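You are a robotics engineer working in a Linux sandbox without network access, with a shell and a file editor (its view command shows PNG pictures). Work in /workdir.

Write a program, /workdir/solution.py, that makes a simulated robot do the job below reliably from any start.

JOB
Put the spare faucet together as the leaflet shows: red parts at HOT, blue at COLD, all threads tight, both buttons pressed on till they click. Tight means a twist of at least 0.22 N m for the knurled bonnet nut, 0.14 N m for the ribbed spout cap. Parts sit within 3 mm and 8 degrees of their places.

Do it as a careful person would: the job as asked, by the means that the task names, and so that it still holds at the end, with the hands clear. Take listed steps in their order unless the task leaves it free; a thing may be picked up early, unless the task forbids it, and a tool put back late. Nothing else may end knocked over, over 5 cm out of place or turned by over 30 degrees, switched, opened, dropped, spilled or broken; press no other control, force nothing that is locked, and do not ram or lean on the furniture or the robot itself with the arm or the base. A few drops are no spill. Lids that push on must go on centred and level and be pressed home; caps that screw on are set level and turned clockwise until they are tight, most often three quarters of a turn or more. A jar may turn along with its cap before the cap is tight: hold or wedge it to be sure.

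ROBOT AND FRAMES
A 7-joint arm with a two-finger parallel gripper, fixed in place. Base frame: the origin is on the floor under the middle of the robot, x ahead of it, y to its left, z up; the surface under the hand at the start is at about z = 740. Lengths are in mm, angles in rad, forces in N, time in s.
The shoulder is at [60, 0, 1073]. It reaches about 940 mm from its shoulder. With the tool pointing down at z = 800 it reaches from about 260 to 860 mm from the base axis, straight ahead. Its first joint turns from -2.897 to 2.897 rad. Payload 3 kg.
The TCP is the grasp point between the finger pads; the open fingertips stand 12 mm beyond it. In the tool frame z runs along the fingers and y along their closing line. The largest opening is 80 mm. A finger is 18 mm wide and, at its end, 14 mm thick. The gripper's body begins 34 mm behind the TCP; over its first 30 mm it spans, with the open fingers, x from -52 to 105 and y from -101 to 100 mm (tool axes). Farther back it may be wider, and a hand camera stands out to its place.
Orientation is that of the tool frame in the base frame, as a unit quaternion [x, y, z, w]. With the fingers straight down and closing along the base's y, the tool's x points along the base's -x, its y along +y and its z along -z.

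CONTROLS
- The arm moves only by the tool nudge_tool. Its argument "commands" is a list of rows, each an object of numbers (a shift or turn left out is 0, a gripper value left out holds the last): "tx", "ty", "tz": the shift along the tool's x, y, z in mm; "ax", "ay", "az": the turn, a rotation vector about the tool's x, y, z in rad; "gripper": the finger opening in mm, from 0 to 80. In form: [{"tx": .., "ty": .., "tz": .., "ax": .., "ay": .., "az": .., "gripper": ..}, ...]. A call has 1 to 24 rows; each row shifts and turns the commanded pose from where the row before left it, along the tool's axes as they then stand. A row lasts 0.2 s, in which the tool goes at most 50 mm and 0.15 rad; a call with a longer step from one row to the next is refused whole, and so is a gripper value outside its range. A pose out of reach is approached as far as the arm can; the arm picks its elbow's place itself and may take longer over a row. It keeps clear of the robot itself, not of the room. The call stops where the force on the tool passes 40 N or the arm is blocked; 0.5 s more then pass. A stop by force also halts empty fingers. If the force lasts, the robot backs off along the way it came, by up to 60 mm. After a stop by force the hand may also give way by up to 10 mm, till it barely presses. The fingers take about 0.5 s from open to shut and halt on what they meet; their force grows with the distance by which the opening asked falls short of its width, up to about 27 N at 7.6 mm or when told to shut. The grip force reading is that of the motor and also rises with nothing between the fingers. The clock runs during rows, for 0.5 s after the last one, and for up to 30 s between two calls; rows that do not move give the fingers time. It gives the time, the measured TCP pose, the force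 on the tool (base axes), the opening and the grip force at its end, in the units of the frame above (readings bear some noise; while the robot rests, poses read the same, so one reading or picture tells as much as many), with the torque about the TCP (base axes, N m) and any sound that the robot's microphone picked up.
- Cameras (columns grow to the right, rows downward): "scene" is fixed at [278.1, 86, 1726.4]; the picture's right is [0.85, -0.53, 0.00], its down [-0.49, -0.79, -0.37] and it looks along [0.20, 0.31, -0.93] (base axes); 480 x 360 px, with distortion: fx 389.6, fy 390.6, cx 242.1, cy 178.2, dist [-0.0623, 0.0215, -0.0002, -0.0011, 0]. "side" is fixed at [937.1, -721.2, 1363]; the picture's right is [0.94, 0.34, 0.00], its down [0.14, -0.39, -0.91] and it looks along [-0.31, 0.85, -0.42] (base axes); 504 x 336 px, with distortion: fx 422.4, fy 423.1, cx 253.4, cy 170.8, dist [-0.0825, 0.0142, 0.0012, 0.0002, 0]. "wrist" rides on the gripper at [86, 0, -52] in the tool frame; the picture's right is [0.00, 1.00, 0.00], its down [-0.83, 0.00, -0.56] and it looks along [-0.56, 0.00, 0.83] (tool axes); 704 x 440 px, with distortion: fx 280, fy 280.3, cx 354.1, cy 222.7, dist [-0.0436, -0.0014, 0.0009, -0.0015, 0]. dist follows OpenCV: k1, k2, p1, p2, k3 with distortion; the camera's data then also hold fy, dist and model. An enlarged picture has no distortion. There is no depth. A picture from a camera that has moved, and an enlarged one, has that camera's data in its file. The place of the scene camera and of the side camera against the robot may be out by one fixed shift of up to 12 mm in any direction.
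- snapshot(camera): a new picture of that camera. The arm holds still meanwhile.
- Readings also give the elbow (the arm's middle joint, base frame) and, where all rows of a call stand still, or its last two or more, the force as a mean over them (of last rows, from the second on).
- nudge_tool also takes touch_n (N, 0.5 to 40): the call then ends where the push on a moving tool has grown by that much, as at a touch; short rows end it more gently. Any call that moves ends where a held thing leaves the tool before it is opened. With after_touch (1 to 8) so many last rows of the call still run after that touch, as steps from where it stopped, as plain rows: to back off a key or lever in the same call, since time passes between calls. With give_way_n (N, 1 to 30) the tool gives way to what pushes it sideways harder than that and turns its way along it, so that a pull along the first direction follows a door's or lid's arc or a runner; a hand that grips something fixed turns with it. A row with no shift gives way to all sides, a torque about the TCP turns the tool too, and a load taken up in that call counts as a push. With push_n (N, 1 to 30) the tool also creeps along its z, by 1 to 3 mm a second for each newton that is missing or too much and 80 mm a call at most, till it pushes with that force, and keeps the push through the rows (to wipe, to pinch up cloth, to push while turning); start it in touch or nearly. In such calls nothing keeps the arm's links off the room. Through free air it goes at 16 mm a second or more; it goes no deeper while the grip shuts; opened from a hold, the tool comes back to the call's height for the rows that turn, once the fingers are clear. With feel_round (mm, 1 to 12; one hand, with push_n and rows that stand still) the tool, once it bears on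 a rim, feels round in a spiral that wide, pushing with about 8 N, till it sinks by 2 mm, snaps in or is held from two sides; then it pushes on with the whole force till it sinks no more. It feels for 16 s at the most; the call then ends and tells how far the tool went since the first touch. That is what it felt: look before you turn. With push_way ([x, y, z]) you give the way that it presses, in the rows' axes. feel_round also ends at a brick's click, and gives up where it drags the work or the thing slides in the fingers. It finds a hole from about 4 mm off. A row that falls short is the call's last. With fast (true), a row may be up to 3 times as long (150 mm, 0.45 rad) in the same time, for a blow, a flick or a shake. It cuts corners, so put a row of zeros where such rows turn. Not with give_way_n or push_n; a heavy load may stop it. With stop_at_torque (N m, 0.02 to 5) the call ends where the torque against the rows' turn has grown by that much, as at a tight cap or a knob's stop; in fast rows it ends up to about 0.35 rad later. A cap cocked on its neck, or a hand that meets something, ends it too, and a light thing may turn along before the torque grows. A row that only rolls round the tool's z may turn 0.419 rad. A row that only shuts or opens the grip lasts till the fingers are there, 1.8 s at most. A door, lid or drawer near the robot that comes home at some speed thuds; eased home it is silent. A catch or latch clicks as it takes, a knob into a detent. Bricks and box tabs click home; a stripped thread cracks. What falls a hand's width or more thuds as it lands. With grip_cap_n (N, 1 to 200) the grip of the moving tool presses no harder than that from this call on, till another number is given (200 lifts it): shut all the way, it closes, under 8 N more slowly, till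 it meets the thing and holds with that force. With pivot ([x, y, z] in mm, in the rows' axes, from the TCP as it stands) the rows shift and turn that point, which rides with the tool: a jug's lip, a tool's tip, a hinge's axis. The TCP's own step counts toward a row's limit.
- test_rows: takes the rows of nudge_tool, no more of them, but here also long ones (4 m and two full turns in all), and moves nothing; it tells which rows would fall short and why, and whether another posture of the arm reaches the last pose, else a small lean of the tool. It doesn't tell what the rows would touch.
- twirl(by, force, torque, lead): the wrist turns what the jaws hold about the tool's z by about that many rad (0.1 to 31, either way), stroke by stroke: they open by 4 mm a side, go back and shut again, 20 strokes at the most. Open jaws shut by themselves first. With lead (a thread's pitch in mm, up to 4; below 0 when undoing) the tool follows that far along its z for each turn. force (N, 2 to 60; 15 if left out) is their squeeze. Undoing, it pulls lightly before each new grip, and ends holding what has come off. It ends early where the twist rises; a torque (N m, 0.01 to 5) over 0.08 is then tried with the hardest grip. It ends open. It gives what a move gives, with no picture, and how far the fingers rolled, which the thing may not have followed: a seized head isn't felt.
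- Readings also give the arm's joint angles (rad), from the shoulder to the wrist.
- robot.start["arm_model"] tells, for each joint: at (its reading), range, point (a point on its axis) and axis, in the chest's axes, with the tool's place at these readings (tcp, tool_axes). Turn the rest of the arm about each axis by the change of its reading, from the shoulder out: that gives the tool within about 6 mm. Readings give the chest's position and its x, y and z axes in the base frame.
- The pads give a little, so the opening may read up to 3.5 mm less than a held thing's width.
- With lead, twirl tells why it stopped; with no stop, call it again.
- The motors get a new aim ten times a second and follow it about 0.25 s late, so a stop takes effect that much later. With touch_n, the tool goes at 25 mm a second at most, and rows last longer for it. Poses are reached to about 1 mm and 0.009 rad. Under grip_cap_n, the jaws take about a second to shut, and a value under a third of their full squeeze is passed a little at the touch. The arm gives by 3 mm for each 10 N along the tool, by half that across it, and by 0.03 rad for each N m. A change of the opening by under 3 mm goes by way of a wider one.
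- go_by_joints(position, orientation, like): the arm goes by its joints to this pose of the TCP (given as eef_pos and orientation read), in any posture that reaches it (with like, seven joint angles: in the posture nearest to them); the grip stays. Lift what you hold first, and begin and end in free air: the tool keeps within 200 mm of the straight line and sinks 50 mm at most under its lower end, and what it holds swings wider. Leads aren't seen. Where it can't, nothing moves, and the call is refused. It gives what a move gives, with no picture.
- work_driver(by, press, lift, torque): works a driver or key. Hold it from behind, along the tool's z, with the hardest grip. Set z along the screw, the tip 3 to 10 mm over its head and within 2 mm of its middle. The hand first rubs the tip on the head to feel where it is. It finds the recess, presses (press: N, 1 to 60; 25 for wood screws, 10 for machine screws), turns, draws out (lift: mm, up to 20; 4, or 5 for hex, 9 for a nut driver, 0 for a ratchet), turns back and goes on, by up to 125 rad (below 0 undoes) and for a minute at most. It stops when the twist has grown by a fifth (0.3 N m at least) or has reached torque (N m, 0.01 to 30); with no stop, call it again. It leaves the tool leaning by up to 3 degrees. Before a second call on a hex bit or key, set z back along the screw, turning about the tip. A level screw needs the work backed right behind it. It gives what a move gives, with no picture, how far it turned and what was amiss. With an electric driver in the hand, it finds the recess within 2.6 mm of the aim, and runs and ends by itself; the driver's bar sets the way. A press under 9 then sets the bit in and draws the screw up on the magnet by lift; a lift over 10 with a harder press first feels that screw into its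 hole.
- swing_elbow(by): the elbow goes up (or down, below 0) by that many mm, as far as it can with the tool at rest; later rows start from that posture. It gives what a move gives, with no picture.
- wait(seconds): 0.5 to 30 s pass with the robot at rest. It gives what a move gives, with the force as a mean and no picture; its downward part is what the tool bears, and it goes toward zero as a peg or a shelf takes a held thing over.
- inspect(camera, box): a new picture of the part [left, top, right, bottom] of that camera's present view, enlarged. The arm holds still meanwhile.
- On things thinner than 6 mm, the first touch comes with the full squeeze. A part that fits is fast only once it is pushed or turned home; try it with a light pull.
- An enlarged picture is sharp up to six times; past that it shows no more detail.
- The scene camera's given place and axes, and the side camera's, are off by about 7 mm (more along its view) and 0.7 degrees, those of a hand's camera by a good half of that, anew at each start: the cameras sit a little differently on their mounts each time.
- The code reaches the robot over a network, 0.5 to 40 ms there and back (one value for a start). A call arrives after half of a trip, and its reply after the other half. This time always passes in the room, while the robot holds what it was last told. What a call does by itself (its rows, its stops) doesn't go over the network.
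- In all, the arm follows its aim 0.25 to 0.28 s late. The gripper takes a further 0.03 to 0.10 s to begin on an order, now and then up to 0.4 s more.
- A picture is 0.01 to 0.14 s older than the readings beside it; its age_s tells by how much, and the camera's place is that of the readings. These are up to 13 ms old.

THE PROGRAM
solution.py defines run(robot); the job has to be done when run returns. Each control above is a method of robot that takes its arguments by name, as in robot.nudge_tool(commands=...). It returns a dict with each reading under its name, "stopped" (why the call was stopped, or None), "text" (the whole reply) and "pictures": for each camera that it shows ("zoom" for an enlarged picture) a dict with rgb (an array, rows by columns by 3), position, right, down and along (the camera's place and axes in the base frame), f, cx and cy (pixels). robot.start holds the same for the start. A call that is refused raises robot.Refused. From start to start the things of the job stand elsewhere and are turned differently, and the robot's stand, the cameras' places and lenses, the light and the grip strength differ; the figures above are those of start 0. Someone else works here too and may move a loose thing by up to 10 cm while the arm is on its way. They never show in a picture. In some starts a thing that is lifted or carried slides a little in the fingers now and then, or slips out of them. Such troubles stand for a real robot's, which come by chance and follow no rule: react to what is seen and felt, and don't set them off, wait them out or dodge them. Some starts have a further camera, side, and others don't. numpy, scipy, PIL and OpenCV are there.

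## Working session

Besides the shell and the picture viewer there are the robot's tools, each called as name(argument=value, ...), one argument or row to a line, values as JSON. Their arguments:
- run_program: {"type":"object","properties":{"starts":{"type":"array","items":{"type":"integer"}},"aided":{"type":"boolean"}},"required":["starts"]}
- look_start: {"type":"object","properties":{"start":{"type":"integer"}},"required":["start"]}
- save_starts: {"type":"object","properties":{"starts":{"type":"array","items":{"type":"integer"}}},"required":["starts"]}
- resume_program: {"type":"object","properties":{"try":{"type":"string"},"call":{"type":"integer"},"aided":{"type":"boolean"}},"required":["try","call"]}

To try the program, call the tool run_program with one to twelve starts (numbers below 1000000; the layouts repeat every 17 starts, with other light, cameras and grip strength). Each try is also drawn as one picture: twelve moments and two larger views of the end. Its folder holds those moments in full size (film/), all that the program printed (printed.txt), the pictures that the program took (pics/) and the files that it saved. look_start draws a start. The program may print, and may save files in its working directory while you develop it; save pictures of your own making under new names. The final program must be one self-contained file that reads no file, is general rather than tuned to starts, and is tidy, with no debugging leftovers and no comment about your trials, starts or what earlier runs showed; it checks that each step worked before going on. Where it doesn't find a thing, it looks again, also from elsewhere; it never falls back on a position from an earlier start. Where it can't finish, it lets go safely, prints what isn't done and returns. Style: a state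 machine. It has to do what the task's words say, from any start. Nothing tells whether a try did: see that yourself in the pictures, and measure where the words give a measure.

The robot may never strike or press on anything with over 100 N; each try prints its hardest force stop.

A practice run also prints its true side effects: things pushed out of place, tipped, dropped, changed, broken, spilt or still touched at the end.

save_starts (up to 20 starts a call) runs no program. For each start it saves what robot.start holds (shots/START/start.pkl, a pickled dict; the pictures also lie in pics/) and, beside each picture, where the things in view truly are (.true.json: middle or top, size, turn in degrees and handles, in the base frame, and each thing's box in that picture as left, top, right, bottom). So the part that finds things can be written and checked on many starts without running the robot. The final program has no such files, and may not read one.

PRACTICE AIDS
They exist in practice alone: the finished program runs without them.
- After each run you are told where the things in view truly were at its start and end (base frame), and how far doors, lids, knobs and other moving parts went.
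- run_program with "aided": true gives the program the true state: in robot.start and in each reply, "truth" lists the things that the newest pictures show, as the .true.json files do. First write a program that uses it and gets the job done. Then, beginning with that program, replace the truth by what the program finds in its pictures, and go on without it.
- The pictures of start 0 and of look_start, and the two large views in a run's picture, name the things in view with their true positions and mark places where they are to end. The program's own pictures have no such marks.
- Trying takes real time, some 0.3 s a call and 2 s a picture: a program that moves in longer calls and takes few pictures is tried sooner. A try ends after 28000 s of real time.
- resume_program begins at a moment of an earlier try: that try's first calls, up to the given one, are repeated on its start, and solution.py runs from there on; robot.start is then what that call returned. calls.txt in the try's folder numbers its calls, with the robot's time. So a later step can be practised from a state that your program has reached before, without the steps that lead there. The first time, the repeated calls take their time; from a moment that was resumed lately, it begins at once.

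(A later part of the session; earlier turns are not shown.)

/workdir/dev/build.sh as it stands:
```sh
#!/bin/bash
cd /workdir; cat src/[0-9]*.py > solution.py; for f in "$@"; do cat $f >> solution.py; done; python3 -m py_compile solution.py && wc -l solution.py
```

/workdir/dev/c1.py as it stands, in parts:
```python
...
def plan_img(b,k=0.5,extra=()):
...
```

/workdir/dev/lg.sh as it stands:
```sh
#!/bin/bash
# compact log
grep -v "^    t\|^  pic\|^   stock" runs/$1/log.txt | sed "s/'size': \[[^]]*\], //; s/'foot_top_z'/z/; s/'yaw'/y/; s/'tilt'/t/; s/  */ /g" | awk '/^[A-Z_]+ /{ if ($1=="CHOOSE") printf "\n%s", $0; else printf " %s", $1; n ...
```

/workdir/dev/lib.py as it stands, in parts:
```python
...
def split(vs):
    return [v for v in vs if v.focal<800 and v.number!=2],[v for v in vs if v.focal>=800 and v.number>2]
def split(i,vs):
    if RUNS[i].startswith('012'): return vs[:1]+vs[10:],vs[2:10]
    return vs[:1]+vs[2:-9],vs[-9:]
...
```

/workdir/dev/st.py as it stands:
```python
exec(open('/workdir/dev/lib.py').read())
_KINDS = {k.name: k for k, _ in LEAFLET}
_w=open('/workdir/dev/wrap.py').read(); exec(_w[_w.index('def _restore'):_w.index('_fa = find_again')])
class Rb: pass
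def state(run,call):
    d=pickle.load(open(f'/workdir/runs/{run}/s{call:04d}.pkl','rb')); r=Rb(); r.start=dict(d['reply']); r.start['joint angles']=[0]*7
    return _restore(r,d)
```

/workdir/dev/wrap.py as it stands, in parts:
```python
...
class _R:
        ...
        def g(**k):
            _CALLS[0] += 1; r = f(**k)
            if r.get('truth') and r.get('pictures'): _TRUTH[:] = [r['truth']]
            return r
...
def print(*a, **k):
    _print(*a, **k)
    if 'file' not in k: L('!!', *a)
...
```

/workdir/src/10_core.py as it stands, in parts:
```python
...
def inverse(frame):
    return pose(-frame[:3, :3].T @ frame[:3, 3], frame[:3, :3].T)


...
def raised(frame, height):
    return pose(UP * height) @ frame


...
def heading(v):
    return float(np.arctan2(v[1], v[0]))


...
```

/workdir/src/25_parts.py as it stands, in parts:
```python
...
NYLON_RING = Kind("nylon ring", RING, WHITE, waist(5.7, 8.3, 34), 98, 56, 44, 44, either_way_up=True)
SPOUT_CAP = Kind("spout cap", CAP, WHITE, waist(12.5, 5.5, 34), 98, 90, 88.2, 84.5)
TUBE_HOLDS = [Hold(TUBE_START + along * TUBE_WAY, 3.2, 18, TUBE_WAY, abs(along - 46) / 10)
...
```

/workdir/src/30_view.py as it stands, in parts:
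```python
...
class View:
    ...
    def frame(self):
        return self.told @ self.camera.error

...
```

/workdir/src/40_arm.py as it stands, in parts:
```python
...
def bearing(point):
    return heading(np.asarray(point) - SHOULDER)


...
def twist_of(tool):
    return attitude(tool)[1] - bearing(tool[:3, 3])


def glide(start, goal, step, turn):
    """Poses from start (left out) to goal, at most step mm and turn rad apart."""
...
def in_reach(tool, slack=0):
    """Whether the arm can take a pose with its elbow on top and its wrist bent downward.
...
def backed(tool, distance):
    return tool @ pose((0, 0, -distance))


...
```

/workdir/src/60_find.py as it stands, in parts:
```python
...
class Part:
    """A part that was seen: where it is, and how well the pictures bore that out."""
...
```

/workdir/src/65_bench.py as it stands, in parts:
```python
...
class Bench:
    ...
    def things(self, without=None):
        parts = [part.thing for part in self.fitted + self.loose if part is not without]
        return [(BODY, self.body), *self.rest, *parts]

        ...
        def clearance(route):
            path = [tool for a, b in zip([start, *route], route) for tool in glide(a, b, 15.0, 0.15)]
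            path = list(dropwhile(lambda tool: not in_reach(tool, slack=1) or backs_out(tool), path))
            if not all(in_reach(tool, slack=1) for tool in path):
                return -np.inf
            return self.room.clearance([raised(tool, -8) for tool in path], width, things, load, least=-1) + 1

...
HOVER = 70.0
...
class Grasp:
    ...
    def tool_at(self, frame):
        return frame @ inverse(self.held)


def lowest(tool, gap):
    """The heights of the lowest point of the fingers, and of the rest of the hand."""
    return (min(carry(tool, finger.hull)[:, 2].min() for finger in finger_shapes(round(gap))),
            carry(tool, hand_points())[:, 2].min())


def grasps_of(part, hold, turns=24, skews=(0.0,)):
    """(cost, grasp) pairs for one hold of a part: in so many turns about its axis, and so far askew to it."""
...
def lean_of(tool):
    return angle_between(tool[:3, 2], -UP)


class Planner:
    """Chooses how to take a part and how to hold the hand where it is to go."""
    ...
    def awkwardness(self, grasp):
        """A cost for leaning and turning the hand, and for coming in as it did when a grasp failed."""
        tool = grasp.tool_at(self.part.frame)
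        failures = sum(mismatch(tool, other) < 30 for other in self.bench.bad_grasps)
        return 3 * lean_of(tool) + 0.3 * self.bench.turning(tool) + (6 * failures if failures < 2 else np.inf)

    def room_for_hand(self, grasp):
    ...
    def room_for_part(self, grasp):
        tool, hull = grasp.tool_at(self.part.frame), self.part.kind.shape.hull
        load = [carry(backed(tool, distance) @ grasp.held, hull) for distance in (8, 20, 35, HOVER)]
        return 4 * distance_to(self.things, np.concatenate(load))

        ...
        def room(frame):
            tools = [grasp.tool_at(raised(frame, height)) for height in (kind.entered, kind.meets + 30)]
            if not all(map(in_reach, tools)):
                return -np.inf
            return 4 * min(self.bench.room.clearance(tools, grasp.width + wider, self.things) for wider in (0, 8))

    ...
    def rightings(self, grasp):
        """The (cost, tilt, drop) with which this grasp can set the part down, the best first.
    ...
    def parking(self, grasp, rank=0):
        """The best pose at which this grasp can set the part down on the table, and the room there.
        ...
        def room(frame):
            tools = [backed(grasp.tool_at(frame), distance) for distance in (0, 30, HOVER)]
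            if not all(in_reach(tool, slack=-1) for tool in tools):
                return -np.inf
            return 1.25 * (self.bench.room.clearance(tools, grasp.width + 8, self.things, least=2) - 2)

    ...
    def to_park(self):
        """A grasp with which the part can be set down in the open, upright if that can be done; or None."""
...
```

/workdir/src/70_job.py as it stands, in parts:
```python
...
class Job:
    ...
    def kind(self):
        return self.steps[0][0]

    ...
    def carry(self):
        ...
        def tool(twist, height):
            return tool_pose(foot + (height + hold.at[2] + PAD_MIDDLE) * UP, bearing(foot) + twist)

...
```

```bash
cd /workdir; awk '/^[A-Z]/{st=$0} /^    t/{t=substr($1,2)+0; if (t>1100&&t<1640){match($0,/p\[[^]]*\]/); s=substr($0,RSTART+2,RLENGTH-3); split(s,a,","); if (a[1]>560&&a[2]<0) print st, substr($0,1,175)}}' runs/028_start5/log.txt | sed 's/e\[[^]]*\]//; s/  */ /g; s/spout cap //' | cut -c1-150; ls runs/028_start5/s0[789]*.pkl | tr '\n' ' ' | sed 's/runs.028_start5.//g'
```

```text
SEARCH call716 t1154 n11 p[620.3, -119.8, 956.9] j3 -0.3 w[-0.4 0.2 -2.4] yaw2.61 lean0.45 F[-0.6, -0.1, 0.2] Mz-0.03 g79.9/0.1 
SEARCH call716 t1172 n6 p[586.0, -144.2, 958.0] j3 -0.5 w[ 0.1 1.4 -0.3] yaw0.00 lean0.45 F[-0.5, 0.5, 0.2] Mz0.02 g79.9/0.1 
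SEARCH call716 t1173 n0 {'by': 300} p[586.4, -143.6, 957.9] j3 -0.2 w[-0. 1.4 -0.3] yaw0.00 lean0.45 F[0.8, 0.5, 0.3] Mz0.03 g79.9/0.1 
LOCATE call742 t1205 n17 p[820.0, -146.3, 854.8] j3 -0.2 w[0.1 0.9 0.7] yaw-0.89 lean0.12 F[0.0, 0.5, 0.2] Mz0.0 g79.9/0.0 
LOCATE call742 t1208 n12 p[816.9, -148.5, 862.9] j3 0.1 w[-0. 0.9 -0.6] yaw0.41 lean0.13 F[-0.4, -0.4, 0.4] Mz0.0 g79.9/0.0 
LOCATE call742 t1220 n18 p[807.4, -135.1, 856.0] j3 0.2 w[-0.2 1. -2.4] yaw2.31 lean0.03 F[-0.1, 0.3, -0.4] Mz0.01 g79.9/0.1 
SEARCH call750 t1222 n4 p[810.0, -138.3, 965.3] j3 0.2 w[-0.3 0.9 -2.3] yaw2.31 lean0.24 F[-0.3, 0.4, -0.3] Mz0.0 g79.9/0.0 
SEARCH call750 t1232 n19 p[799.0, -159.1, 962.9] j3 0.1 w[-0.1 1.3 -0.6] yaw0.41 lean0.10 F[-0.6, -0.2, -0.1] Mz-0.01 g79.9/0.0 
SEARCH call750 t1235 n9 p[799.4, -136.2, 964.8] j3 -0.0 w[0.1 1.3 0.4] yaw-0.60 lean0.10 F[0.1, -1.3, -0.2] Mz0.02 g79.9/0.0 
s0704.pkl s0710.pkl s0716.pkl s0742.pkl s0750.pkl s0757.pkl s0763.pkl s0769.pkl s0776.pkl s0785.pkl s0793.pkl s0802.pkl s0809.pkl s0817.pkl s0826.pkl s0832.pkl s0837.pkl s0843.pkl s0850.pkl s0859.pkl s0864.pkl s0870.pkl s0878.pkl s0887.pkl s0896.pkl s0905.pkl s0982.pkl s0989.pkl s0997.pkl 
```

```bash
cd /workdir; cat > dev/c2.py <<'E'
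import sys; A=sys.argv[1:]; sys.argv=sys.argv[:1]; __name__='x'
exec(open('/workdir/dev/c1.py').read())
ims=[]
for a in A:
    run,call=a.split(':'); j=state(run,int(call)); b=j.bench
    ims.append(cv2.resize(plan_img(b),(620,400)))
    print(a,b.chart.low,b.chart.high,[(np.round(carry(inverse(b.body),f[:3,3])),np.round(np.degrees(heading(f[:3,0])-b.ahead)),s.pieces[0].bounds[1]) for s,f in b.leaflets],[(p.kind.name,carry(inverse(b.body),p.middle).round(),round(p.score,2)) for p in b.loose][:3])
cv2.imwrite('view/a.png',np.vstack([np.hstack(ims[i:i+2]) for i in range(0,len(ims),2)]))
E
python3 dev/c2.py 028_start5:716 028_start5:742 028_start5:757 028_start5:982
```

```text
028_start5:716 [-330. -669.] [315. 318.] [(array([150.,  -8.,   0.]), np.float64(-3.0), array([-189.,  237.]))] []
028_start5:742 [-330. -684.] [318. 318.] [(array([150.,  -8.,   0.]), np.float64(-3.0), array([-189.,  234.]))] [('spout cap', array([ 208., -404.,   17.]), 0.72), ('spout cap', array([-134., -433.,   11.]), 0.46)]
028_start5:757 [-330. -684.] [318. 318.] [(array([150.,  -8.,   0.]), np.float64(-3.0), array([-189.,  234.])), (array([ 354., -221.,    0.]), np.float64(-32.0), array([-357.,  -39.])), (array([229., -28.,   0.]), np.float64(-7.0), array([-171.,  207.]))] [('spout cap', array([-134., -433.,   11.]), 0.46), ('spout cap', array([ 208., -431.,   17.]), 0.47)]
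028_start5:982 [-330. -684.] [318. 318.] [(array([150.,  -8.,   0.]), np.float64(-3.0), array([-189.,  234.])), (array([ 354., -221.,    0.]), np.float64(-32.0), array([-357.,  -39.])), (array([229., -28.,   0.]), np.float64(-7.0), array([-171.,  207.]))] [('spout cap', array([-83., -18.,  17.]), 0.54), ('spout cap', array([-326., -213.,   17.]), 0.47)]
```

View /workdir/view/a.png

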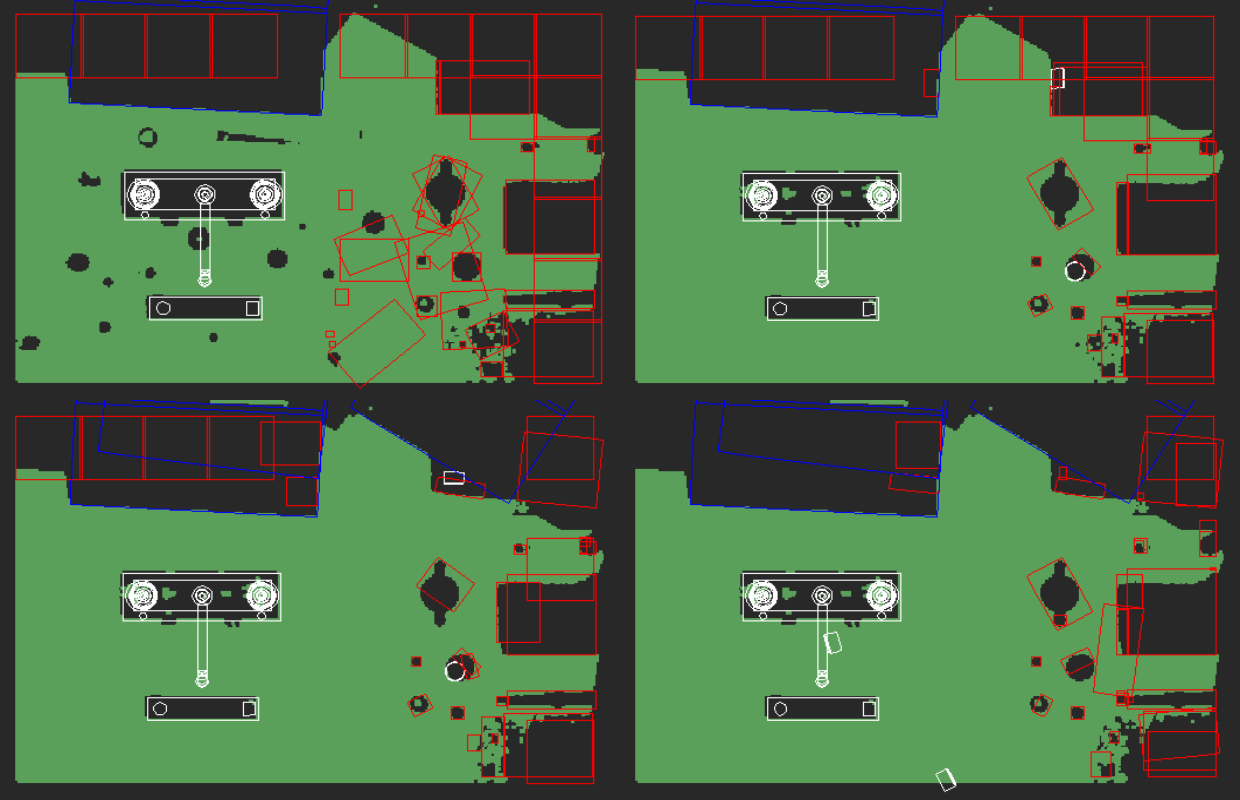

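```bash
cd /workdir; c(){ grep -v "pic \|stock" | sed 's/e\[[^]]*\]//; s/  */ /g; s/Mz[^ ]* //' | cut -c1-190; }; n=$(grep -n "no clear way" runs/028_start14/log.txt | head -1 | cut -d: -f1); sed -n "$((n-19)),$((n+8))p" runs/028_start14/log.txt | c; echo; n=$(grep -n "did not go on" runs/028_start16/log.txt | head -1 | cut -d: -f1); sed -n "$((n-14)),$((n+16))p" runs/028_start16/log.txt | c; echo;  n=$(grep -n "PRESS: a move" runs/028_start8/log.txt | head -1 | cut -d: -f1); sed -n "$((n-6)),$((n+9))p" runs/028_start8/log.txt | grep -v "pic " | sed 's/  */ /g' | cut -c1-190
```

```text
 again red cartridge [-0.19 -0.09 -0.19] 0.78
 => part red cartridge [ 96.83 592.62 757.17] yaw150.9 tilt107.6 h16.4 score 0.78 TRUE d[0.03 0.73 1.13] {'size': [25.0, 25.0, 47.0], 'yaw': 151.0, 'tilt': 107, 'foot_top_z': [730.0, 769.0]}
PLAN red cartridge call320
 => held [-34.69 0. 0.62] [ 0.98 -0. 0.21] 23.5 parks
APPROACH red cartridge call320
 t580 n24 p[122.5, 625.2, 830.6] j3 0.2 w[-0.1 0.8 -1.7] yaw3.19 lean0.07 F[-0.6, 0.2, -0.1] g23.2/0.0 
 t582 n9 p[120.3, 628.7, 824.2] j3 0.3 w[-0.3 0.8 -2.6] yaw4.18 lean0.09 F[0.7, 0.1, -0.1] g23.2/0.0 
 t583 n4 p[115.7, 624.4, 783.1] j3 0.3 w[-0.3 0.7 -2.6] yaw4.19 lean0.09 F[-0.9, -0.5, -0.8] g23.2/0.0 
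GRASP red cartridge call324
 t585 n8 {'touch_n': 5} p[114.0, 622.8, 753.2] j3 0.3 w[-0.3 0.7 -2.5] yaw4.19 lean0.09 F[0.3, -0.1, 0.0] g23.2/0.1 
 t586 n1 p[114.0, 622.5, 753.2] j3 0.3 w[-0.3 0.7 -2.5] yaw4.19 lean0.09 F[0.0, 0.1, 0.2] g7.2/36.7 
 t588 n4 p[116.3, 628.2, 822.8] j3 0.4 w[-0.3 0.8 -2.6] yaw4.19 lean0.09 F[-0.3, -0.6, -0.4] g7.2/37.1 
 => held [-34.67 -0.12 -0.5 ] [0.98 0. 0.21] 23.5 parks
PARK red cartridge call328
 inhand [0. 0. 0.] [0. 0. 0.] 0.82 -> 0.82
!! PARK: there is no clear way for the hand
RECOVER red cartridge call329
 t591 n0 {'seconds': 0.5} p[116.2, 628.5, 823.0] j3 0.4 w[-0.3 0.8 -2.6] yaw4.19 lean0.09 F[-0.7, 0.4, -0.5] g7.2/37.2 
 t596 n18 {'touch_n': 15} p[122.1, 634.5, 908.4] j3 0.4 w[-0.2 1. -2.6] yaw4.19 lean0.09 F[-0.8, -0.2, -0.2] g7.2/36.9 
PARK red cartridge call331
 inhand [0. 0. 0.] [0. 0. 0.] 0.84 -> 0.84
!! PARK: there is no clear way for the hand
RECOVER red cartridge call332

 t594 n13 p[559.8, 202.2, 898.9] j3 -0.1 w[ 0.4 0.6 -1.5] yaw1.57 lean0.20 F[0.5, -0.6, -0.2] g44.3/26.4 
 t594 n2 p[560.8, 201.3, 881.4] j3 -0.1 w[ 0.4 0.6 -1.5] yaw1.57 lean0.20 F[0.6, -0.8, -0.2] g44.3/26.8 
 inhand [-0.29 -0.01 -0.04] [-0. -0.05 0. ] 0.46 -> 0.61
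 => held [ 4.48 -0.05 29.17] [-0.14 0. -0.99] 59 
INSERT chrome bell call392
 t596 n2 p[560.1, 202.2, 873.5] j3 -0.1 w[ 0.3 0.6 -1.5] yaw1.57 lean0.15 F[0.6, -0.2, 0.4] g44.3/27.0 
 t596 n1 p[560.1, 204.5, 874.5] j3 -0.1 w[ 0.3 0.6 -1.5] yaw1.57 lean0.15 F[0.2, 0.2, -0.6] g44.3/27.4 
 t597 n1 p[560.1, 204.4, 874.5] j3 -0.1 w[ 0.3 0.6 -1.5] yaw1.57 lean0.15 F[-0.3, 0.3, -0.7] g44.3/27.3 
 t598 n1 p[559.5, 204.1, 875.9] j3 -0.1 w[ 0.3 0.5 -1.4] yaw1.57 lean0.14 F[0.3, -0.5, -0.1] g43.0/24.1 
 t603 n24 {'touch_n': 6} p[559.6, 204.2, 824.3] j3 -0.0 w[ 0.4 0.4 -1.5] yaw1.57 lean0.14 F[-0.1, -2.0, 2.4] g43.0/24.1 stopped in row 24: the force on the tool changed by as much as was ask
 t610 n3 {'push_n': 8, 'feel_round': 3} p[559.4, 202.1, 820.8] j3 -0.0 w[ 0.4 0.4 -1.5] yaw1.57 lean0.15 F[0.4, 0.6, -0.4] g43.0/24.4 stopped in row 3: it sank and bears again, or is held fr
 t611 n4 {'touch_n': 6} p[559.4, 202.2, 820.8] j3 -0.0 w[ 0.4 0.4 -1.5] yaw1.57 lean0.15 F[-0.5, -0.3, 0.1] g43.0/24.3 stopped in row 3: the force on the tool changed by as much as was aske
 t614 n9 p[559.7, 201.3, 899.9] j3 -0.1 w[ 0.3 0.6 -1.4] yaw1.57 lean0.15 F[-0.6, 0.0, -0.3] g43.0/24.7 
!! INSERT: the chrome bell did not go on
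CARRY chrome bell call400
 t614 n2 p[559.3, 203.3, 900.0] j3 -0.1 w[ 0.3 0.6 -1.4] yaw1.56 lean0.14 F[-0.1, 0.2, -0.5] g43.0/24.1 
 t615 n2 p[560.3, 203.7, 882.0] j3 -0.1 w[ 0.3 0.6 -1.4] yaw1.56 lean0.14 F[-0.1, -0.9, -0.5] g43.0/24.9 
 inhand [ 1. -0. 6.69] [ 0. -0.01 -0. ] 0.33 -> 0.68
 => held [ 5.48 -0.05 35.86] [-0.14 0. -0.99] 59 
CARRY chrome bell call403
 t617 n2 p[558.4, 204.4, 908.6] j3 -0.1 w[ 0.2 0.6 -1.4] yaw1.57 lean0.14 F[0.1, 0.4, -0.3] g43.0/24.3 
 t618 n2 p[558.7, 203.9, 890.0] j3 -0.1 w[ 0.3 0.6 -1.4] yaw1.56 lean0.14 F[-0.3, 0.1, -0.6] g43.0/24.3 
 inhand [0. 0. 0.] [0. 0. 0.] 0.67 -> 0.67
 => held [ 5.48 -0.05 35.86] [-0.14 0. -0.99] 59 
INSERT chrome bell call406
 t619 n2 p[559.7, 204.2, 882.6] j3 -0.1 w[ 0.3 0.6 -1.4] yaw1.56 lean0.14 F[0.0, 0.9, -0.1] g43.0/24.4 
 t620 n1 p[559.8, 204.2, 880.8] j3 -0.1 w[ 0.3 0.6 -1.4] yaw1.56 lean0.14 F[0.1, 0.2, -0.2] g43.0/24.0 
 t625 n24 {'touch_n': 6} p[560.2, 204.0, 824.0] j3 -0.0 w[ 0.3 0.4 -1.5] yaw1.56 lean0.14 F[0.7, -2.0, 1.3] g43.0/24.2 

 t724 n2 p[710.1, 357.4, 894.5] e[ 0.14 0.73 -0.6 ] j3 0.3 w[-0.2 1. -2.2] yaw2.86 lean0.01 F[-0.3, 0.5, 0.1] Mz0.0 g0.0/20.7 
 t726 n3 p[709.8, 357.7, 866.1] e[-0.16 1.03 -1. ] j3 0.3 w[-0.2 1. -2.2] yaw2.86 lean0.01 F[-0.9, -0.2, 0.0] Mz-0.01 g0.0/20.0 
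 t726 n1 p[709.1, 356.4, 866.8] e[-0.86 -0.27 -0.3 ] j3 0.3 w[-0.2 1. -2.2] yaw2.86 lean0.00 F[-0.1, -0.1, -0.5] Mz0.01 g0.0/20.8 
 t727 n1 p[710.1, 356.2, 867.0] e[ 0.14 -0.47 -0.1 ] j3 0.3 w[-0.2 1. -2.2] yaw2.85 lean0.00 F[0.0, 0.8, 0.8] Mz0.02 g0.0/20.9 
 t732 n21 {'touch_n': 25} p[710.6, 356.7, 860.5] e[ 0.64 0.03 14.4 ] j3 0.3 w[-0.2 1. -2.2] yaw2.85 lean0.00 F[-6.8, -5.0, 21.5] Mz0.06 g0.0/20.4 snap 
 t733 n4 p[710.5, 356.9, 882.1] e[ 0.54 0.23 -13. ] j3 0.3 w[-0.2 1. -2.2] yaw2.86 lean0.00 F[-0.5, 0.1, -0.2] Mz0.03 g0.0/20.6 
!! PRESS: a move fell short (out of reach)
RECOVER red button call481
 t734 n0 {'seconds': 0.5} p[710.6, 356.9, 882.1] e[0.1 0. 0. ] j3 0.3 w[-0.2 1. -2.2] yaw2.86 lean0.00 F[-0.2, -0.3, -0.1] Mz0.02 g0.0/20.3 
 t735 n1 p[710.6, 356.9, 882.1] e[0.1 0. 0. ] j3 0.3 w[-0.2 1. -2.2] yaw2.86 lean0.00 F[-0.8, 0.7, 0.2] Mz0.01 g10.0/0.1 
 t737 n6 {'touch_n': 15} p[710.7, 357.0, 908.3] e[ 0.08 0.06 -1.7 ] j3 0.3 w[-0.2 1.1 -2.2] yaw2.86 lean0.00 F[-0.5, -0.8, 0.3] Mz0.0 g10.0/0.1 
CHECK red button call484
 => part red button [710.02 356.89 834.68] yaw-15.0 tilt0.0 h94.2 score 0.94 TRUE d[ 0.02 -0.11 0.43] {'size': [18.0, 18.0, 14.0], 'yaw': -8.0, 'tilt': 0, 'foot_top_z': [834.0, 848.0]}
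PRESS red button call485
 t738 n2 p[709.7, 356.2, 894.8] e[-0.26 -0.47 -0.3 ] j3 0.3 w[-0.2 1. -2.2] yaw2.85 lean0.00 F[0.7, 0.3, 0.2] Mz0.04 g0.0/20.4 
```

```bash
cd /workdir; grep -h "^    t" runs/02[5678]*/log.txt | sed 's/.* g[0-9.]*\/[0-9.]* //' | sed 's/[0-9]\+/N/g' | sort | uniq -c | sort -rn | cut -c1-220 | head -20; grep -n "passed\|40 N" runs/028_start16/log.txt | cut -c1-250;  cat dev/p1.py; cat dev/rs.py; cat dev/flip.py
```

```text
   9684  
    125  stopped in row N: the force on the tool changed by as much as was aske
     78  stopped in row N: the force on the tool changed by as much as was ask
     61  stopped in row N: the torque grew by the amount asked; the commanded 
     50  stopped in row N: the torque grew by the amount asked; the commanded p
     46  stopped in row N: it sank and bears again, or is held from two sides; 
     19   row N (row N: joint N, N at its end (N is at the shoulder); short by N.N mm and N.N rad)
     18 snap stopped in row N: the force on the tool changed by as much as was ask
     11  stopped in row N: the held thing left the tool; the commanded pose is 
     11  stopped in row N: the arm was blocked (hand on something outside); the
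      8   row N (row N: joint N at its end (N is at the shoulder); short by N.N mm and N.N rad)
      6 snap 
      6  stopped in row N: the force on the tool passed its limit at N N (the 
      1 thud, thud, thud, thud 
      1 thud stopped in row N: the held thing left the tool; the commanded pose is 
      1  stopped in row N: the held thing left the tool; the commanded pose is
      1  stopped in row N: the force on the tool passed its limit at N N (the
818:    t841 n3 {'push_n': 8, 'feel_round': 3} p[559.4, 305.5, 844.5] e[ -1.   -0.5 -17.9] j3 -0.2 w[0.2 0.6 1.2] yaw-0.79 lean0.01 F[1.0, 0.6, -0.2] Mz-0.02 g11.3/27.1  stopped in row 3: the force on the tool passed its limit at 40 N (the 
exec(open('/workdir/dev/st.py').read())
def rep(j,p):
    b=j.bench; pl=Planner(b,p); t0=time.time(); g=pl.to_fit(j.seat) if p.kind is j.kind else None
    if g: t=g.tool_at(p.frame); print(p.kind.name,'fit lean %.2f twist %.2f room %.1f'%(lean_of(t),twist_of(t),pl.room_for_hand(g)),'%.0fs'%(time.time()-t0)); return
    g=pl.to_park()
    if g:
        t=g.tool_at(p.frame); f,r=pl.parking(g); u=g.tool_at(f)
        print(p.kind.name,'tilt %.2f pick lean %.2f twist %.2f room %.1f; place'%(p.tilt,lean_of(t),twist_of(t),pl.room_for_hand(g)),f[:3,3].round(),'tilt %.2f drop %.1f lean %.2f twist %.2f room %.1f'%(Part(p.kind,f).tilt,pl.rightings(g)[0][2],lean_of(u),twist_of(u),r),'%.0fs'%(time.time()-t0)); return f
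    c=pl.to_drag(); print(p.kind.name,'drag',c and (c[0][:3,3],round(lean_of(c[0]),2),round(twist_of(c[0]),2),c[1],b.room.clearance([c[0]],50,pl.things)),'%.0fs'%(time.time()-t0))
if sys.argv[0].endswith('p1.py'):
  for a in sys.argv[1:]:
    r,c=a.split(':'); j=state(r,int(c)); rep(j,j.part)
import sys,base64,os
run,call=sys.argv[1],int(sys.argv[2]); state=sys.argv[3] if len(sys.argv)>3 else 'CHOOSE'
d=base64.b64encode(open(f'/workdir/runs/{run}/s{call:04d}.pkl','rb').read()).decode()
open('/tmp/rs.py','w').write(f'''
import base64
_D=_pk.loads(base64.b64decode("{d}")); _CALLS[0]={call}
def _before(j): pass
def _run(robot):
    j=_restore(robot,_D); j.resume=State.{state}
    if not _before(j): j.run()
''')
os.system('/workdir/dev/build.sh dev/wrap.py /tmp/rs.py '+' '.join(sys.argv[4:]))
_PLANS = {(255, -660): [CHROME_BELL, BRASS_DIVERTER], (322, 611): [ACRYLIC_KNOB, CARTRIDGES[RED]]}
_cal = Job.calibrate
def _cal2(self):
    _cal(self); b = self.bench; steps = self.steps; tf = Planner.to_fit; Planner.to_fit = lambda *a: None; self.stems = {0: 0}
    for kind in next((v for k, v in _PLANS.items() if np.linalg.norm(b.body[:2, 3] - k) < 10), []):
        kind.up = (0, 0, -1); print('flip', kind.name); self.steps = list(steps); self.steps.remove(next(s for s in steps if s[0] is kind)); self.steps.insert(0, (kind, 0))
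        state = State.CHOOSE; b.parkings = 0
        for k in range(40):
            try: state = getattr(self, state.name.lower())()
            except Exception as e: print(state.name, repr(e)); state = State.RECOVER
            if state is State.WITHDRAW or state is State.PLAN and self.part.tilt < (1.5 if kind is CARTRIDGES[RED] else 0.2): break
        print('flipped' if state is State.PLAN else 'gave up', b.parkings); kind.up = (0, 0, 1)
    self.steps, self.stems, Planner.to_fit, b.parkings, b.surveys = steps, {}, tf, 0, 0
    return State.CHOOSE
Job.calibrate = _cal2
```

```bash
cd /workdir; cat > dev/t1.py <<'E'
exec(open('/workdir/dev/p1.py').read())
j=state('028_start14',320); b=j.bench; p=j.part; pl=Planner(b,p); g=pl.to_park(); f,r=pl.parking(g); u=g.tool_at(f); t=g.tool_at(p.frame)
print(f[:3,3],u[:3,3],'lean',lean_of(u),'twist',twist_of(u),'z',u[:3,2],'bearing',bearing(u[:3,3]),heading(u[:3,2]),'from',twist_of(t), b.open_place)
start,goal=backed(t,HOVER),backed(u,HOVER)
for extra in (0,60,160):
    height = max(start[2, 3], goal[2, 3]) + extra
    up, over = (backed(tool, (tool[2, 3] - height) / min(tool[2, 2], -0.7)) for tool in (start, goal))
    print(extra, up[:3,3], over[:3,3], goal[:3,3])
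    for a,c in zip([start,up,over],[up,over,goal]):
        print('   ',[(int(in_reach(x,slack=1)), round(b.room.clearance([raised(x,-8)],8,b.things(p),carry(g.held,p.kind.shape.hull),least=-1),0)) for x in glide(a,c,30,0.3)])
print([ (round(c),round(d,1)) for c,_,d in pl.rightings(g)], lowest(goal,8))
E
python3 dev/t1.py | sed 's/np.float64//g'
```

```text
[112.55 606.81 757.74] [129.9  636.4  754.28] lean 2.3285648871759536e-16 twist -0.4208453705752544 z [ 0. -0. -1.] bearing 1.461394573031945 -1.235868863426209 from -0.4433943077338478 [236.76 526.77 740.78]
0 [114.18 622.22 824.28] [129.9  636.4  824.28] [129.9  636.4  824.28]
    [(1, 10.0)]
    [(1, 10.0)]
    [(1, 10.0)]
60 [114.18 622.22 884.28] [129.9  636.4  884.28] [129.9  636.4  824.28]
    [(1, 10.0), (1, 10.0), (1, 10.0)]
    [(1, 10.0)]
    [(1, 10.0), (1, 10.0)]
160 [114.18 622.22 984.28] [129.9  636.4  984.28] [129.9  636.4  824.28]
    [(1, 10.0), (1, 10.0), (1, 10.0), (1, 10.0), (1, 10.0), (1, 10.0)]
    [(1, 10.0)]
    [(1, 10.0), (1, 10.0), (1, 10.0), (1, 10.0), (1, 10.0), (1, 10.0)]
[(20, (0.3)), (502, (57.2)), (639, (66.5)), (784, (74.9)), (929, (82.5)), (1069, (89.0)), (1569, (108.7))] ((812.577269225911), (859.7772692258637))
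```

```bash
cd /workdir; sed -n '/^def fit(/,$p' src/30_view.py; sed -n '/^class Part/,/^def find_round/p' src/60_find.py; sed -n '/^def find_in_hand/,/^def find_on_post/p' src/60_find.py
```

```text
def fit(views, shape, frame, slack, reach=2.0, others=(), axes=None, prior=None):
    """Moves a shape onto its edges. slack: how far it may shift along and turn about the
    axes of the pose axes (by default the world's, at its middle) from the pose prior."""
    prior = frame if prior is None else prior
    axes = pose(carry(prior, shape.middle)) if axes is None else axes
    slack, back = np.asarray(slack, float), inverse(axes)
    first = back @ frame @ inverse(prior) @ axes
    change = np.r_[first[:3, 3], turn_of(first)] * (slack > 0)
    for shrink in (1, 0.8, 0.6, 0.45, 0.3, 0.2, 0):
        frame = axes @ pose(change[:3], change[3:]) @ back @ prior
        normal, pull = np.eye(6), -change / np.maximum(slack, 1e-9)
        for view in views:
            points, ways, misses, sure = matches(view, shape, frame, max(reach * shrink, 0.5), others)
            points, ways = carry(back, points) - change[:3], ways @ axes[:3, :3]
            rates = np.hstack([ways, np.cross(points, ways)]) * slack
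            error = 0.2 + 0.5 / view.scale(carry(frame, shape.middle))
            normal += rates.T @ (rates * sure[:, None]) / error ** 2
            pull += rates.T @ (misses * sure) / error ** 2
        change = change + slack * np.linalg.solve(normal, pull)
    return axes @ pose(change[:3], change[3:]) @ back @ prior


def edge_marks(view, shape, frame, others):
    """For each edge point of a shape that should show, how well the picture bears it out (0 to 1)."""
    points, pixels, normals = view.outline(shape, frame, others)
    if len(points) < 15:
        return np.zeros(0)
    allowed = 0.6 + 0.3 * view.scale(carry(frame, shape.middle))
    offsets, clear = view.nearest_edges(pixels, normals, 1.3 * allowed)
    return np.minimum(1.3 * clear, 1) / (1 + (offsets / allowed) ** 4)


def edge_share(view, shape, frame, others=()):
    """The share of a shape's edges that the picture bears out; None if it hardly shows them."""
    marks = edge_marks(view, shape, frame, others)
    return float(marks.mean()) if len(marks) else None


def evidence(views, shape, frame, others):
    """The edges that are borne out, less those that are missing; for telling two poses apart."""
    return sum((edge_marks(view, shape, frame, others) - 0.4).sum() for view in views)


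def tint_share(view, shape, frame, others=()):
    """The share of a shape's upper side that has the right tint; metal may mirror a dark wall."""
    points, normals, tints = shape.spots
    wanted = (normals @ frame[2, :3] > np.where(tints == WHITE, 0.8, 0.5)) & (tints != OTHER)
    points, tints = carry(frame, points[wanted]), tints[wanted]
    seen = view.in_sight(points, [(shape, frame), *others])
    if seen.sum() < 5:
        return 0.0
    shown, tints = view.tints_at(points[seen]), tints[seen]
    mirrors = (tints == WHITE) & np.isin(shown, (WOOD, BLACK)) | (tints == BRASS) & (shown == OTHER)
    return float(np.mean((shown == tints) + 0.6 * mirrors))


def likeness(views, shape, frame, others=()):
    """How well the pictures bear out a shape at this pose, from 0 to 1."""
    edges = [share for view in views for share in [edge_share(view, shape, frame, others)] if share is not None]
    if not edges:
        return 0.0
    return float(np.mean(edges) * min(1.0, 0.15 + max(tint_share(view, shape, frame, others) for view in views)))


def sweep(view, shape, frame, shifts, others=()):
    """A quick edge score of the shape for each of many small shifts."""
    middle = carry(frame, shape.middle)
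    shrink = max(1, round(view.scale(middle) / 1.5))
    points, pixels, normals = view.outline(shape, frame, others, gap=max(2.0, shape.size / 25))
    if len(pixels) < 10:
        return np.zeros(len(shifts))
    maps = view.ridges(shrink)
    kinds = np.round(np.arctan2(normals[:, 1], normals[:, 0]) * 8 / np.pi).astype(int) % 8
    moved = view.project(points + shifts[:, None])
    cells = np.round(np.clip(moved / shrink, 0, np.array(maps.shape[:0:-1]) - 1)).astype(int)
    return (maps[kinds, cells[..., 1], cells[..., 0]] * view.shows(moved)).mean(1)


def patch(radius, gap=1.0, ways=((1, 0, 0), (0, 1, 0))):
    """Shifts that fill a disc spanned by two directions."""
    steps = spaced(-radius, radius, gap)
    flat = np.stack(np.meshgrid(steps, steps), -1).reshape(-1, 2)
    return flat[np.linalg.norm(flat, axis=1) <= radius + 0.01] @ np.asarray(ways, float)
class Part:
    """A part that was seen: where it is, and how well the pictures bore that out."""
    kind: Kind
    frame: np.ndarray
    score: float = 1.0

    @property
    def thing(self):
        return self.kind.shape, self.frame

    @property
    def middle(self):
        return carry(self.frame, self.kind.shape.middle)

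    @property
    def tilt(self):
        return angle_between(self.frame[:3, :3] @ self.kind.up, UP)

    def stands(self, floor):
        return self.tilt < 0.05 and abs(self.frame[2, 3] - floor) < 1

    def near(self, other):
        return np.linalg.norm(self.middle - other.middle) < 11

    def gap_to(self, other):
        return distance_to([other.thing], carry(self.frame, self.kind.shape.skin))


def swept(views, kind, frame, shifts, others=()):
    """The part at the one of these shifts where its edges match best."""
    scores = sum(sweep(view, kind.shape, frame, shifts, others) for view in views)
    return Part(kind, pose(shifts[scores.argmax()]) @ frame, scores.max())


def quarter_turn(views, shape, frame, others):
    """A shape with fourfold symmetry, turned about its axis to where its edges match best."""
    frames = [fit(views, shape, frame @ spin(angle), (0.7, 0.7, 0, 0, 0, 0.2), 1.0, others, axes=frame)
              for angle in np.arange(8) * np.pi / 16]
    return max(frames, key=lambda at: sum(edge_share(view, shape, at, others) or 0 for view in views))


def refined(views, kind, frame, slack, others):
    """The part that the pictures show close to this pose."""
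    frame = fit(views, kind.shape, frame, slack, 1.5, others)
    if kind is ACRYLIC_KNOB and likeness(views, KNOB, frame, others) > 0.3:
        frame = quarter_turn(views, KNOB, frame, others)
    return Part(kind, frame, likeness(views, kind.shape, frame, others))


def laid(shape, turn, place):
    """The pose of a shape that has this turn and lies on a level with its middle over a place."""
    offset = carry(turn, shape.middle) * [1, 1, 0] + UP * carry(turn, shape.hull)[:, 2].min()
    return pose(place - offset) @ turn


def showing(views, shape, frame, most=3):
    """The views that show a shape best."""
    def merit(view):
        share = view.in_sight(carry(frame, shape.hull[::7]), []).mean()
        return (share > 0.55) * share ** 3 * view.scale(frame[:3, 3]) * unit(view.eye - frame[:3, 3])[2]
    merits = np.array([merit(view) for view in views])
    return [views[k] for k in np.argsort(-merits)[:most] if merits[k] > max(0.3 * merits.max(), 0.2)]


def unexplained(view, tint, known):
    mask = view.tints == tint
    for shape, frame in known:
        mask &= ~view.cover(shape, frame, 0)
    return opened(mask, 2)


def perches(view, mask, kind, chart, known, aloft):
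    """Places on the table, or aloft on the flat top of a known thing, from which a part could reach into a mask."""
    floor = chart.body[2, 3]
    stride = max(1, round(2 * view.scale(view.on_level(view.extent / 2, floor))))
    near = cv2.dilate(mask[::stride, ::stride], np.ones((int(kind.shape.size) | 1,) * 2, np.uint8))
    pixels, groups = np.argwhere(near)[:, ::-1] * stride, []
    for height in LEDGES if aloft else [0]:
        places = view.on_level(pixels, floor + height + kind.shape.size) - kind.shape.size * UP
        clear = np.min([shape.distance(carry(inverse(frame), places + 4 * UP)) for shape, frame in known], axis=0)
        groups.append(places[chart.spans(places) & (clear > 3) & ((clear < 5) | (height == 0))])
    return np.concatenate(groups)[:30000]


def seeds(view, kind, turns, chart, known, aloft):
    """Poses with one of these turns at which a part would have its own tint, grouped by place."""
    mask = unexplained(view, kind.tint, () if aloft else known).astype(np.uint8)
    places = perches(view, mask, kind, chart, known, aloft)
    frames = [laid(kind.shape, turn, np.zeros(3)) for turn in turns]
    points, normals, tints = kind.shape.spots
    shares = np.zeros((len(turns), len(places) + 1))
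    for share, frame in zip(shares, frames if len(places) else ()):
        tops = points[(normals @ frame[2, :3] > 0.6) & (tints == kind.tint)]
        tops = carry(frame, tops[np.linspace(0, len(tops) - 1, 30).astype(int)])
        share[:-1] = remap(mask, view.project(places[:, None] + tops), cv2.INTER_NEAREST).mean(1)
    groups = []
    while len(groups) < (25 if len(turns) == 1 else 8) and shares.max() > 0.4:
        away = np.linalg.norm(places - places[shares.max(0).argmax()], axis=1)
        near = np.flatnonzero(away < 8)
        groups.append([pose(places[near[share[near].argmax()]]) @ frame
                       for share, frame in zip(shares, frames) if share[near].max() > 0.7 * shares.max()])
        shares[:, np.flatnonzero(away < 14)] = 0
    return groups


def find_round(views, kind, chart, known, fallen, aloft):
def find_in_hand(view, kind, frame, others):
    """The pose of a held part that may have slid or swung between the pads; None if it is not seen."""
    pads = backed(view.tool, -PAD_MIDDLE)
    shifts = patch(9.0, 0.7, pads[:3, [0, 2]].T)
    tries = [swept([view], kind, turned(frame, pads[:3, 3], angle * pads[:3, 1]), shifts, others)
             for angle in np.arange(-0.48, 0.5, 0.08)]
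    starts = [frame, *(part.frame for part in sorted(tries, key=lambda part: -part.score)[:2])]
    fits = [fit([view], kind.shape, start, SLID, 1.5, others, axes=pads, prior=frame) for start in starts]
    shares = [edge_share(view, kind.shape, at, others) or 0.0 for at in (frame, *fits)]
    shares[0] += 0.1
    return (frame, *fits)[np.argmax(shares)] if max(shares) > 0.3 else None


def find_on_post(views, kind, home, others):
```

```bash
cd /workdir; dev/lg.sh 028_start14 | grep "cartridge" | cut -c1-330 | head -5; sed -i 's/b=j.bench; p=j.part;/b=j.bench; b.parkings=2; p=j.part;/' dev/t1.py; python3 dev/t1.py | sed 's/np.float64//g'
```

```text
CHOOSE acrylic knob call115 LOCATE ag[ 0.06 0.16 -0.51] 0.87 [421.1 353.45 762.13] yaw162.1 tilt179.9 h21.4 score 0.87 TRUE d[0.09 0.47 0.13] {y: -18.0, t: 180, z: [740.0, 762.0]}!! flipped 2!! flip red cartridge
CHOOSE red cartridge call122 LOCATE ag[-0.22 0.11 0.97] 0.82 [556.42 396.15 741.74] yaw17.1 tilt0.4 h1.0 score 0.82 TRUE d[ 0.37 -0.01 1.99] {y: 17.0, t: 0, z: [740.0, 787.0]} PLAN => held [20.8 0. 35.47] [-0.54 -0. -0.84] 23.5 parks cpu 4 APPROACH SEARCH body [321.73 611.51 740.78] yaw44.9 tilt0.0 err [3.79 0.4 6.77] clutter 31
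CHOOSE red cartridge call140 LOCATE ag[ 0.2 -0.08 0.2 ] 0.80 [472.99 382.28 740.97] yaw20.4 tilt0.4 h0.2 score 0.80 TRUE d[0.05 0.13 1.22] {y: 20.0, t: 0, z: [740.0, 787.0]} PLAN => held [-29.37 0. 28.25] [ 0.76 -0. -0.65] 23.5 parks cpu 5 APPROACH GRASP => held [-28.53 -0.23 27.82] [ 0.76 0. -0.65] 23.5 parks PARK inhand [0. 0.
CHOOSE red cartridge call171 LOCATE ag[ 0.06 0.08 -0.3 ] 0.77 [ 69.84 572.25 756.97] yaw155.7 tilt107.1 h16.2 score 0.77 TRUE d[0.88 0.53 1.13] {y: 153.0, t: 106, z: [728.0, 770.0]}!! flipped 1
CHOOSE red cartridge call259 LOCATE ag[-0.42 0.06 -0.29] 0.79 [ 69.42 572.35 756.82] yaw153.9 tilt107.1 h16.0 score 0.79 TRUE d[0.5 0.61 0.98] {y: 153.0, t: 106, z: [728.0, 770.0]} PLAN => held [34.41 -0. -3.21] [-0.96 0. 0.29] 23.5 parks APPROACH GRASP => held [34.88 0.29 -2.97] [-0.96 -0. 0.29] 23.5 parks PARK inhand [0.85 0.0
[241.85 305.6  750.25] [248.4  301.77 784.11] lean 1.3326596991563169 twist 1.5986522523145097 z [ 0.84 -0.49 -0.24] bearing 1.012693276937076 -0.5302471243382083 from 2.698393733466704 [236.76 526.77 740.78]
0 [117.68 628.19 824.18] [161.5  352.71 808.56] [189.71 336.17 800.62]
    [(1, 10.0)]
    [(1, 10.0), (1, 10.0), (1, 10.0), (1, (8.0)), (1, 10.0), (1, (3.0)), (1, (-6.0)), (1, (-5.0)), (1, (9.0)), (1, 10.0)]
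    [(1, (2.0)), (1, (-1.0))]
60 [120.57 633.12 884.18] [ 89.64 394.84 828.78] [189.71 336.17 800.62]
    [(1, 10.0), (1, 10.0), (1, 10.0)]
    [(1, 10.0), (1, 10.0), (1, 10.0), (1, (6.0)), (1, (2.0)), (1, (-1.0)), (1, (-1.0)), (1, (-0.0)), (1, (3.0))]
    [(1, 10.0), (1, 10.0), (1, (8.0)), (1, (-1.0))]
160 [125.39 641.34 984.18] [-30.12 465.05 862.48] [189.71 336.17 800.62]
    [(1, 10.0), (1, 10.0), (1, 10.0), (1, 10.0), (1, 10.0), (1, 10.0)]
    [(1, 10.0), (1, (7.0)), (1, (-4.0)), (1, (-15.0)), (1, (-24.0)), (1, (-31.0)), (1, (-36.0)), (1, (-38.0)), (1, (-36.0))]
    [(1, (-29.0)), (1, (-22.0)), (1, (-13.0)), (1, (-6.0)), (1, (4.0)), (1, 10.0), (1, 10.0), (1, (7.0)), (1, (-1.0))]
[(42, (5.8)), (47, (11.4)), (48, (0.1)), (61, (0.3)), (62, (16.9)), (338, (48.3)), (920, (82.4))] ((789.3108518249023), (759.2897267587498))
```

```bash
cd /workdir; cat > dev/t2.py <<'E'
exec(open('/workdir/dev/p1.py').read())
j=state('028_start14',320); b=j.bench; b.parkings=5; p=j.part; pl=Planner(b,p)
print('up',p.frame[:3,2],'bearing',bearing(p.middle))
opts=[(cost + pl.rightings(g)[0][0] + pl.awkwardness(g),h.at[2],g) for h in p.kind.holds for cost,g in grasps_of(p,h)]
for c,h,g in sorted(opts,key=lambda o:o[0])[:14]:
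    t=g.tool_at(p.frame); r=pl.rightings(g)[0]
    print(round(c),h,'lean %.2f twist %.2f'%(lean_of(t),twist_of(t)),g.held[:3,2].round(2),g.held[:3,3].round(1),'drop %.1f'%r[2],'tilt %.2f'%Part(p.kind,r[1]).tilt,'hand %.1f part %.1f'%(pl.room_for_hand(g),pl.room_for_part(g)),'park %.1f'%pl.parking(g)[1])
E
python3 dev/t2.py; cat dev/p2.py
```

```text
up [ 0.48  0.82 -0.3 ] bearing 1.4924390605783426
14 26 lean 0.66 twist 2.69 [ 0.94 -0.   -0.35] [-21.3   0.   16. ] drop 3.5 tilt 0.11 hand -inf part 167.5 park 0.3
15 20 lean 0.66 twist 2.69 [ 0.94 -0.   -0.35] [-18.2   0.   13.6] drop 0.0 tilt 0.23 hand -inf part 167.5 park 2.5
16 26 lean 0.57 twist 2.69 [ 0.97 -0.   -0.26] [-22.5   0.   13.8] drop 1.4 tilt 0.23 hand -inf part 166.6 park 1.4
16 26 lean 0.66 twist 2.69 [ 0.94 -0.   -0.35] [-21.3   0.   16. ] drop 3.5 tilt 0.11 hand -inf part 167.5 park 0.3
17 20 lean 0.66 twist 2.69 [ 0.94 -0.   -0.35] [-18.2   0.   13.6] drop 0.0 tilt 0.23 hand -inf part 167.5 park 2.5
18 26 lean 0.57 twist 2.69 [ 0.97 -0.   -0.26] [-22.5   0.   13.8] drop 1.4 tilt 0.23 hand -inf part 166.6 park 1.4
21 20 lean 0.70 twist 2.70 [ 0.94 -0.   -0.34] [-14.8   0.   17.9] drop 2.0 tilt 0.23 hand -inf part 160.8 park 1.8
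23 20 lean 0.57 twist 2.69 [ 0.97 -0.   -0.26] [-19.1   0.   11.6] drop 5.5 tilt 0.23 hand -inf part 166.6 park 1.5
23 26 lean 0.47 twist 2.69 [ 0.99 -0.   -0.17] [-23.6   0.   11.3] drop 0.0 tilt 0.34 hand -0.5 part 165.6 park 4.3
24 36 lean 0.28 twist 2.70 [ 1.   -0.    0.02] [-34.1   0.    8.5] drop 1.4 tilt 0.34 hand 10.0 part 163.3 park -inf
25 20 lean 0.62 twist 2.69 [ 0.97 -0.   -0.25] [-15.6   0.   16.9] drop 0.5 tilt 0.34 hand -1.4 part 159.6 park 5.5
25 20 lean 0.62 twist 2.69 [ 0.97  0.   -0.25] [-15.6  -0.   16.9] drop 0.5 tilt 0.34 hand -1.4 part 172.7 park 2.9
25 20 lean 0.57 twist 2.69 [ 0.97 -0.   -0.26] [-19.1   0.   11.6] drop 5.5 tilt 0.23 hand -inf part 166.6 park 1.5
25 26 lean 0.47 twist 2.69 [ 0.99 -0.   -0.17] [-23.6   0.   11.3] drop 0.0 tilt 0.34 hand -4.9 part 165.6 park 4.3
exec(open('/workdir/dev/p1.py').read())
run=sys.argv[1]; call=int(sorted(glob.glob(f'runs/{run}/s0*.pkl'))[0][-8:-4]); j=state(run,call); b=j.bench
for kind in (RUBBER_SEAT,CARTRIDGES[RED],BONNET_NUT,CHROME_BELL,ACRYLIC_KNOB,BUTTONS[RED],BRASS_DIVERTER,NYLON_RING,SPOUT_CAP):
    p=[p for p in b.loose if p.kind is kind][0]; f0=p.frame; b.parkings=0; j.steps=[(kind,0)]; j.stems={0:0}
    p.frame=laid(kind.shape,spin(1.0)@pose(turn=(0,kind.tilts[-1] if kind is not CARTRIDGES[RED] else kind.tilts[-2],0)),np.array([*p.middle[:2],b.floor])); print('--',kind.tilts)
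    for k in range(5):
        f=rep(j,p)
        if f is None: break
        t=Part(kind,f).tilt; t2=kind.tilts[abs(kind.tilts-t).argmin()]
        if t2<.1: break
        p.frame=laid(kind.shape,spin(heading(f[:3,2]))@pose(turn=(0,t2,0)),np.array([*Part(kind,f).middle[:2],b.floor])); b.parkings+=1
```

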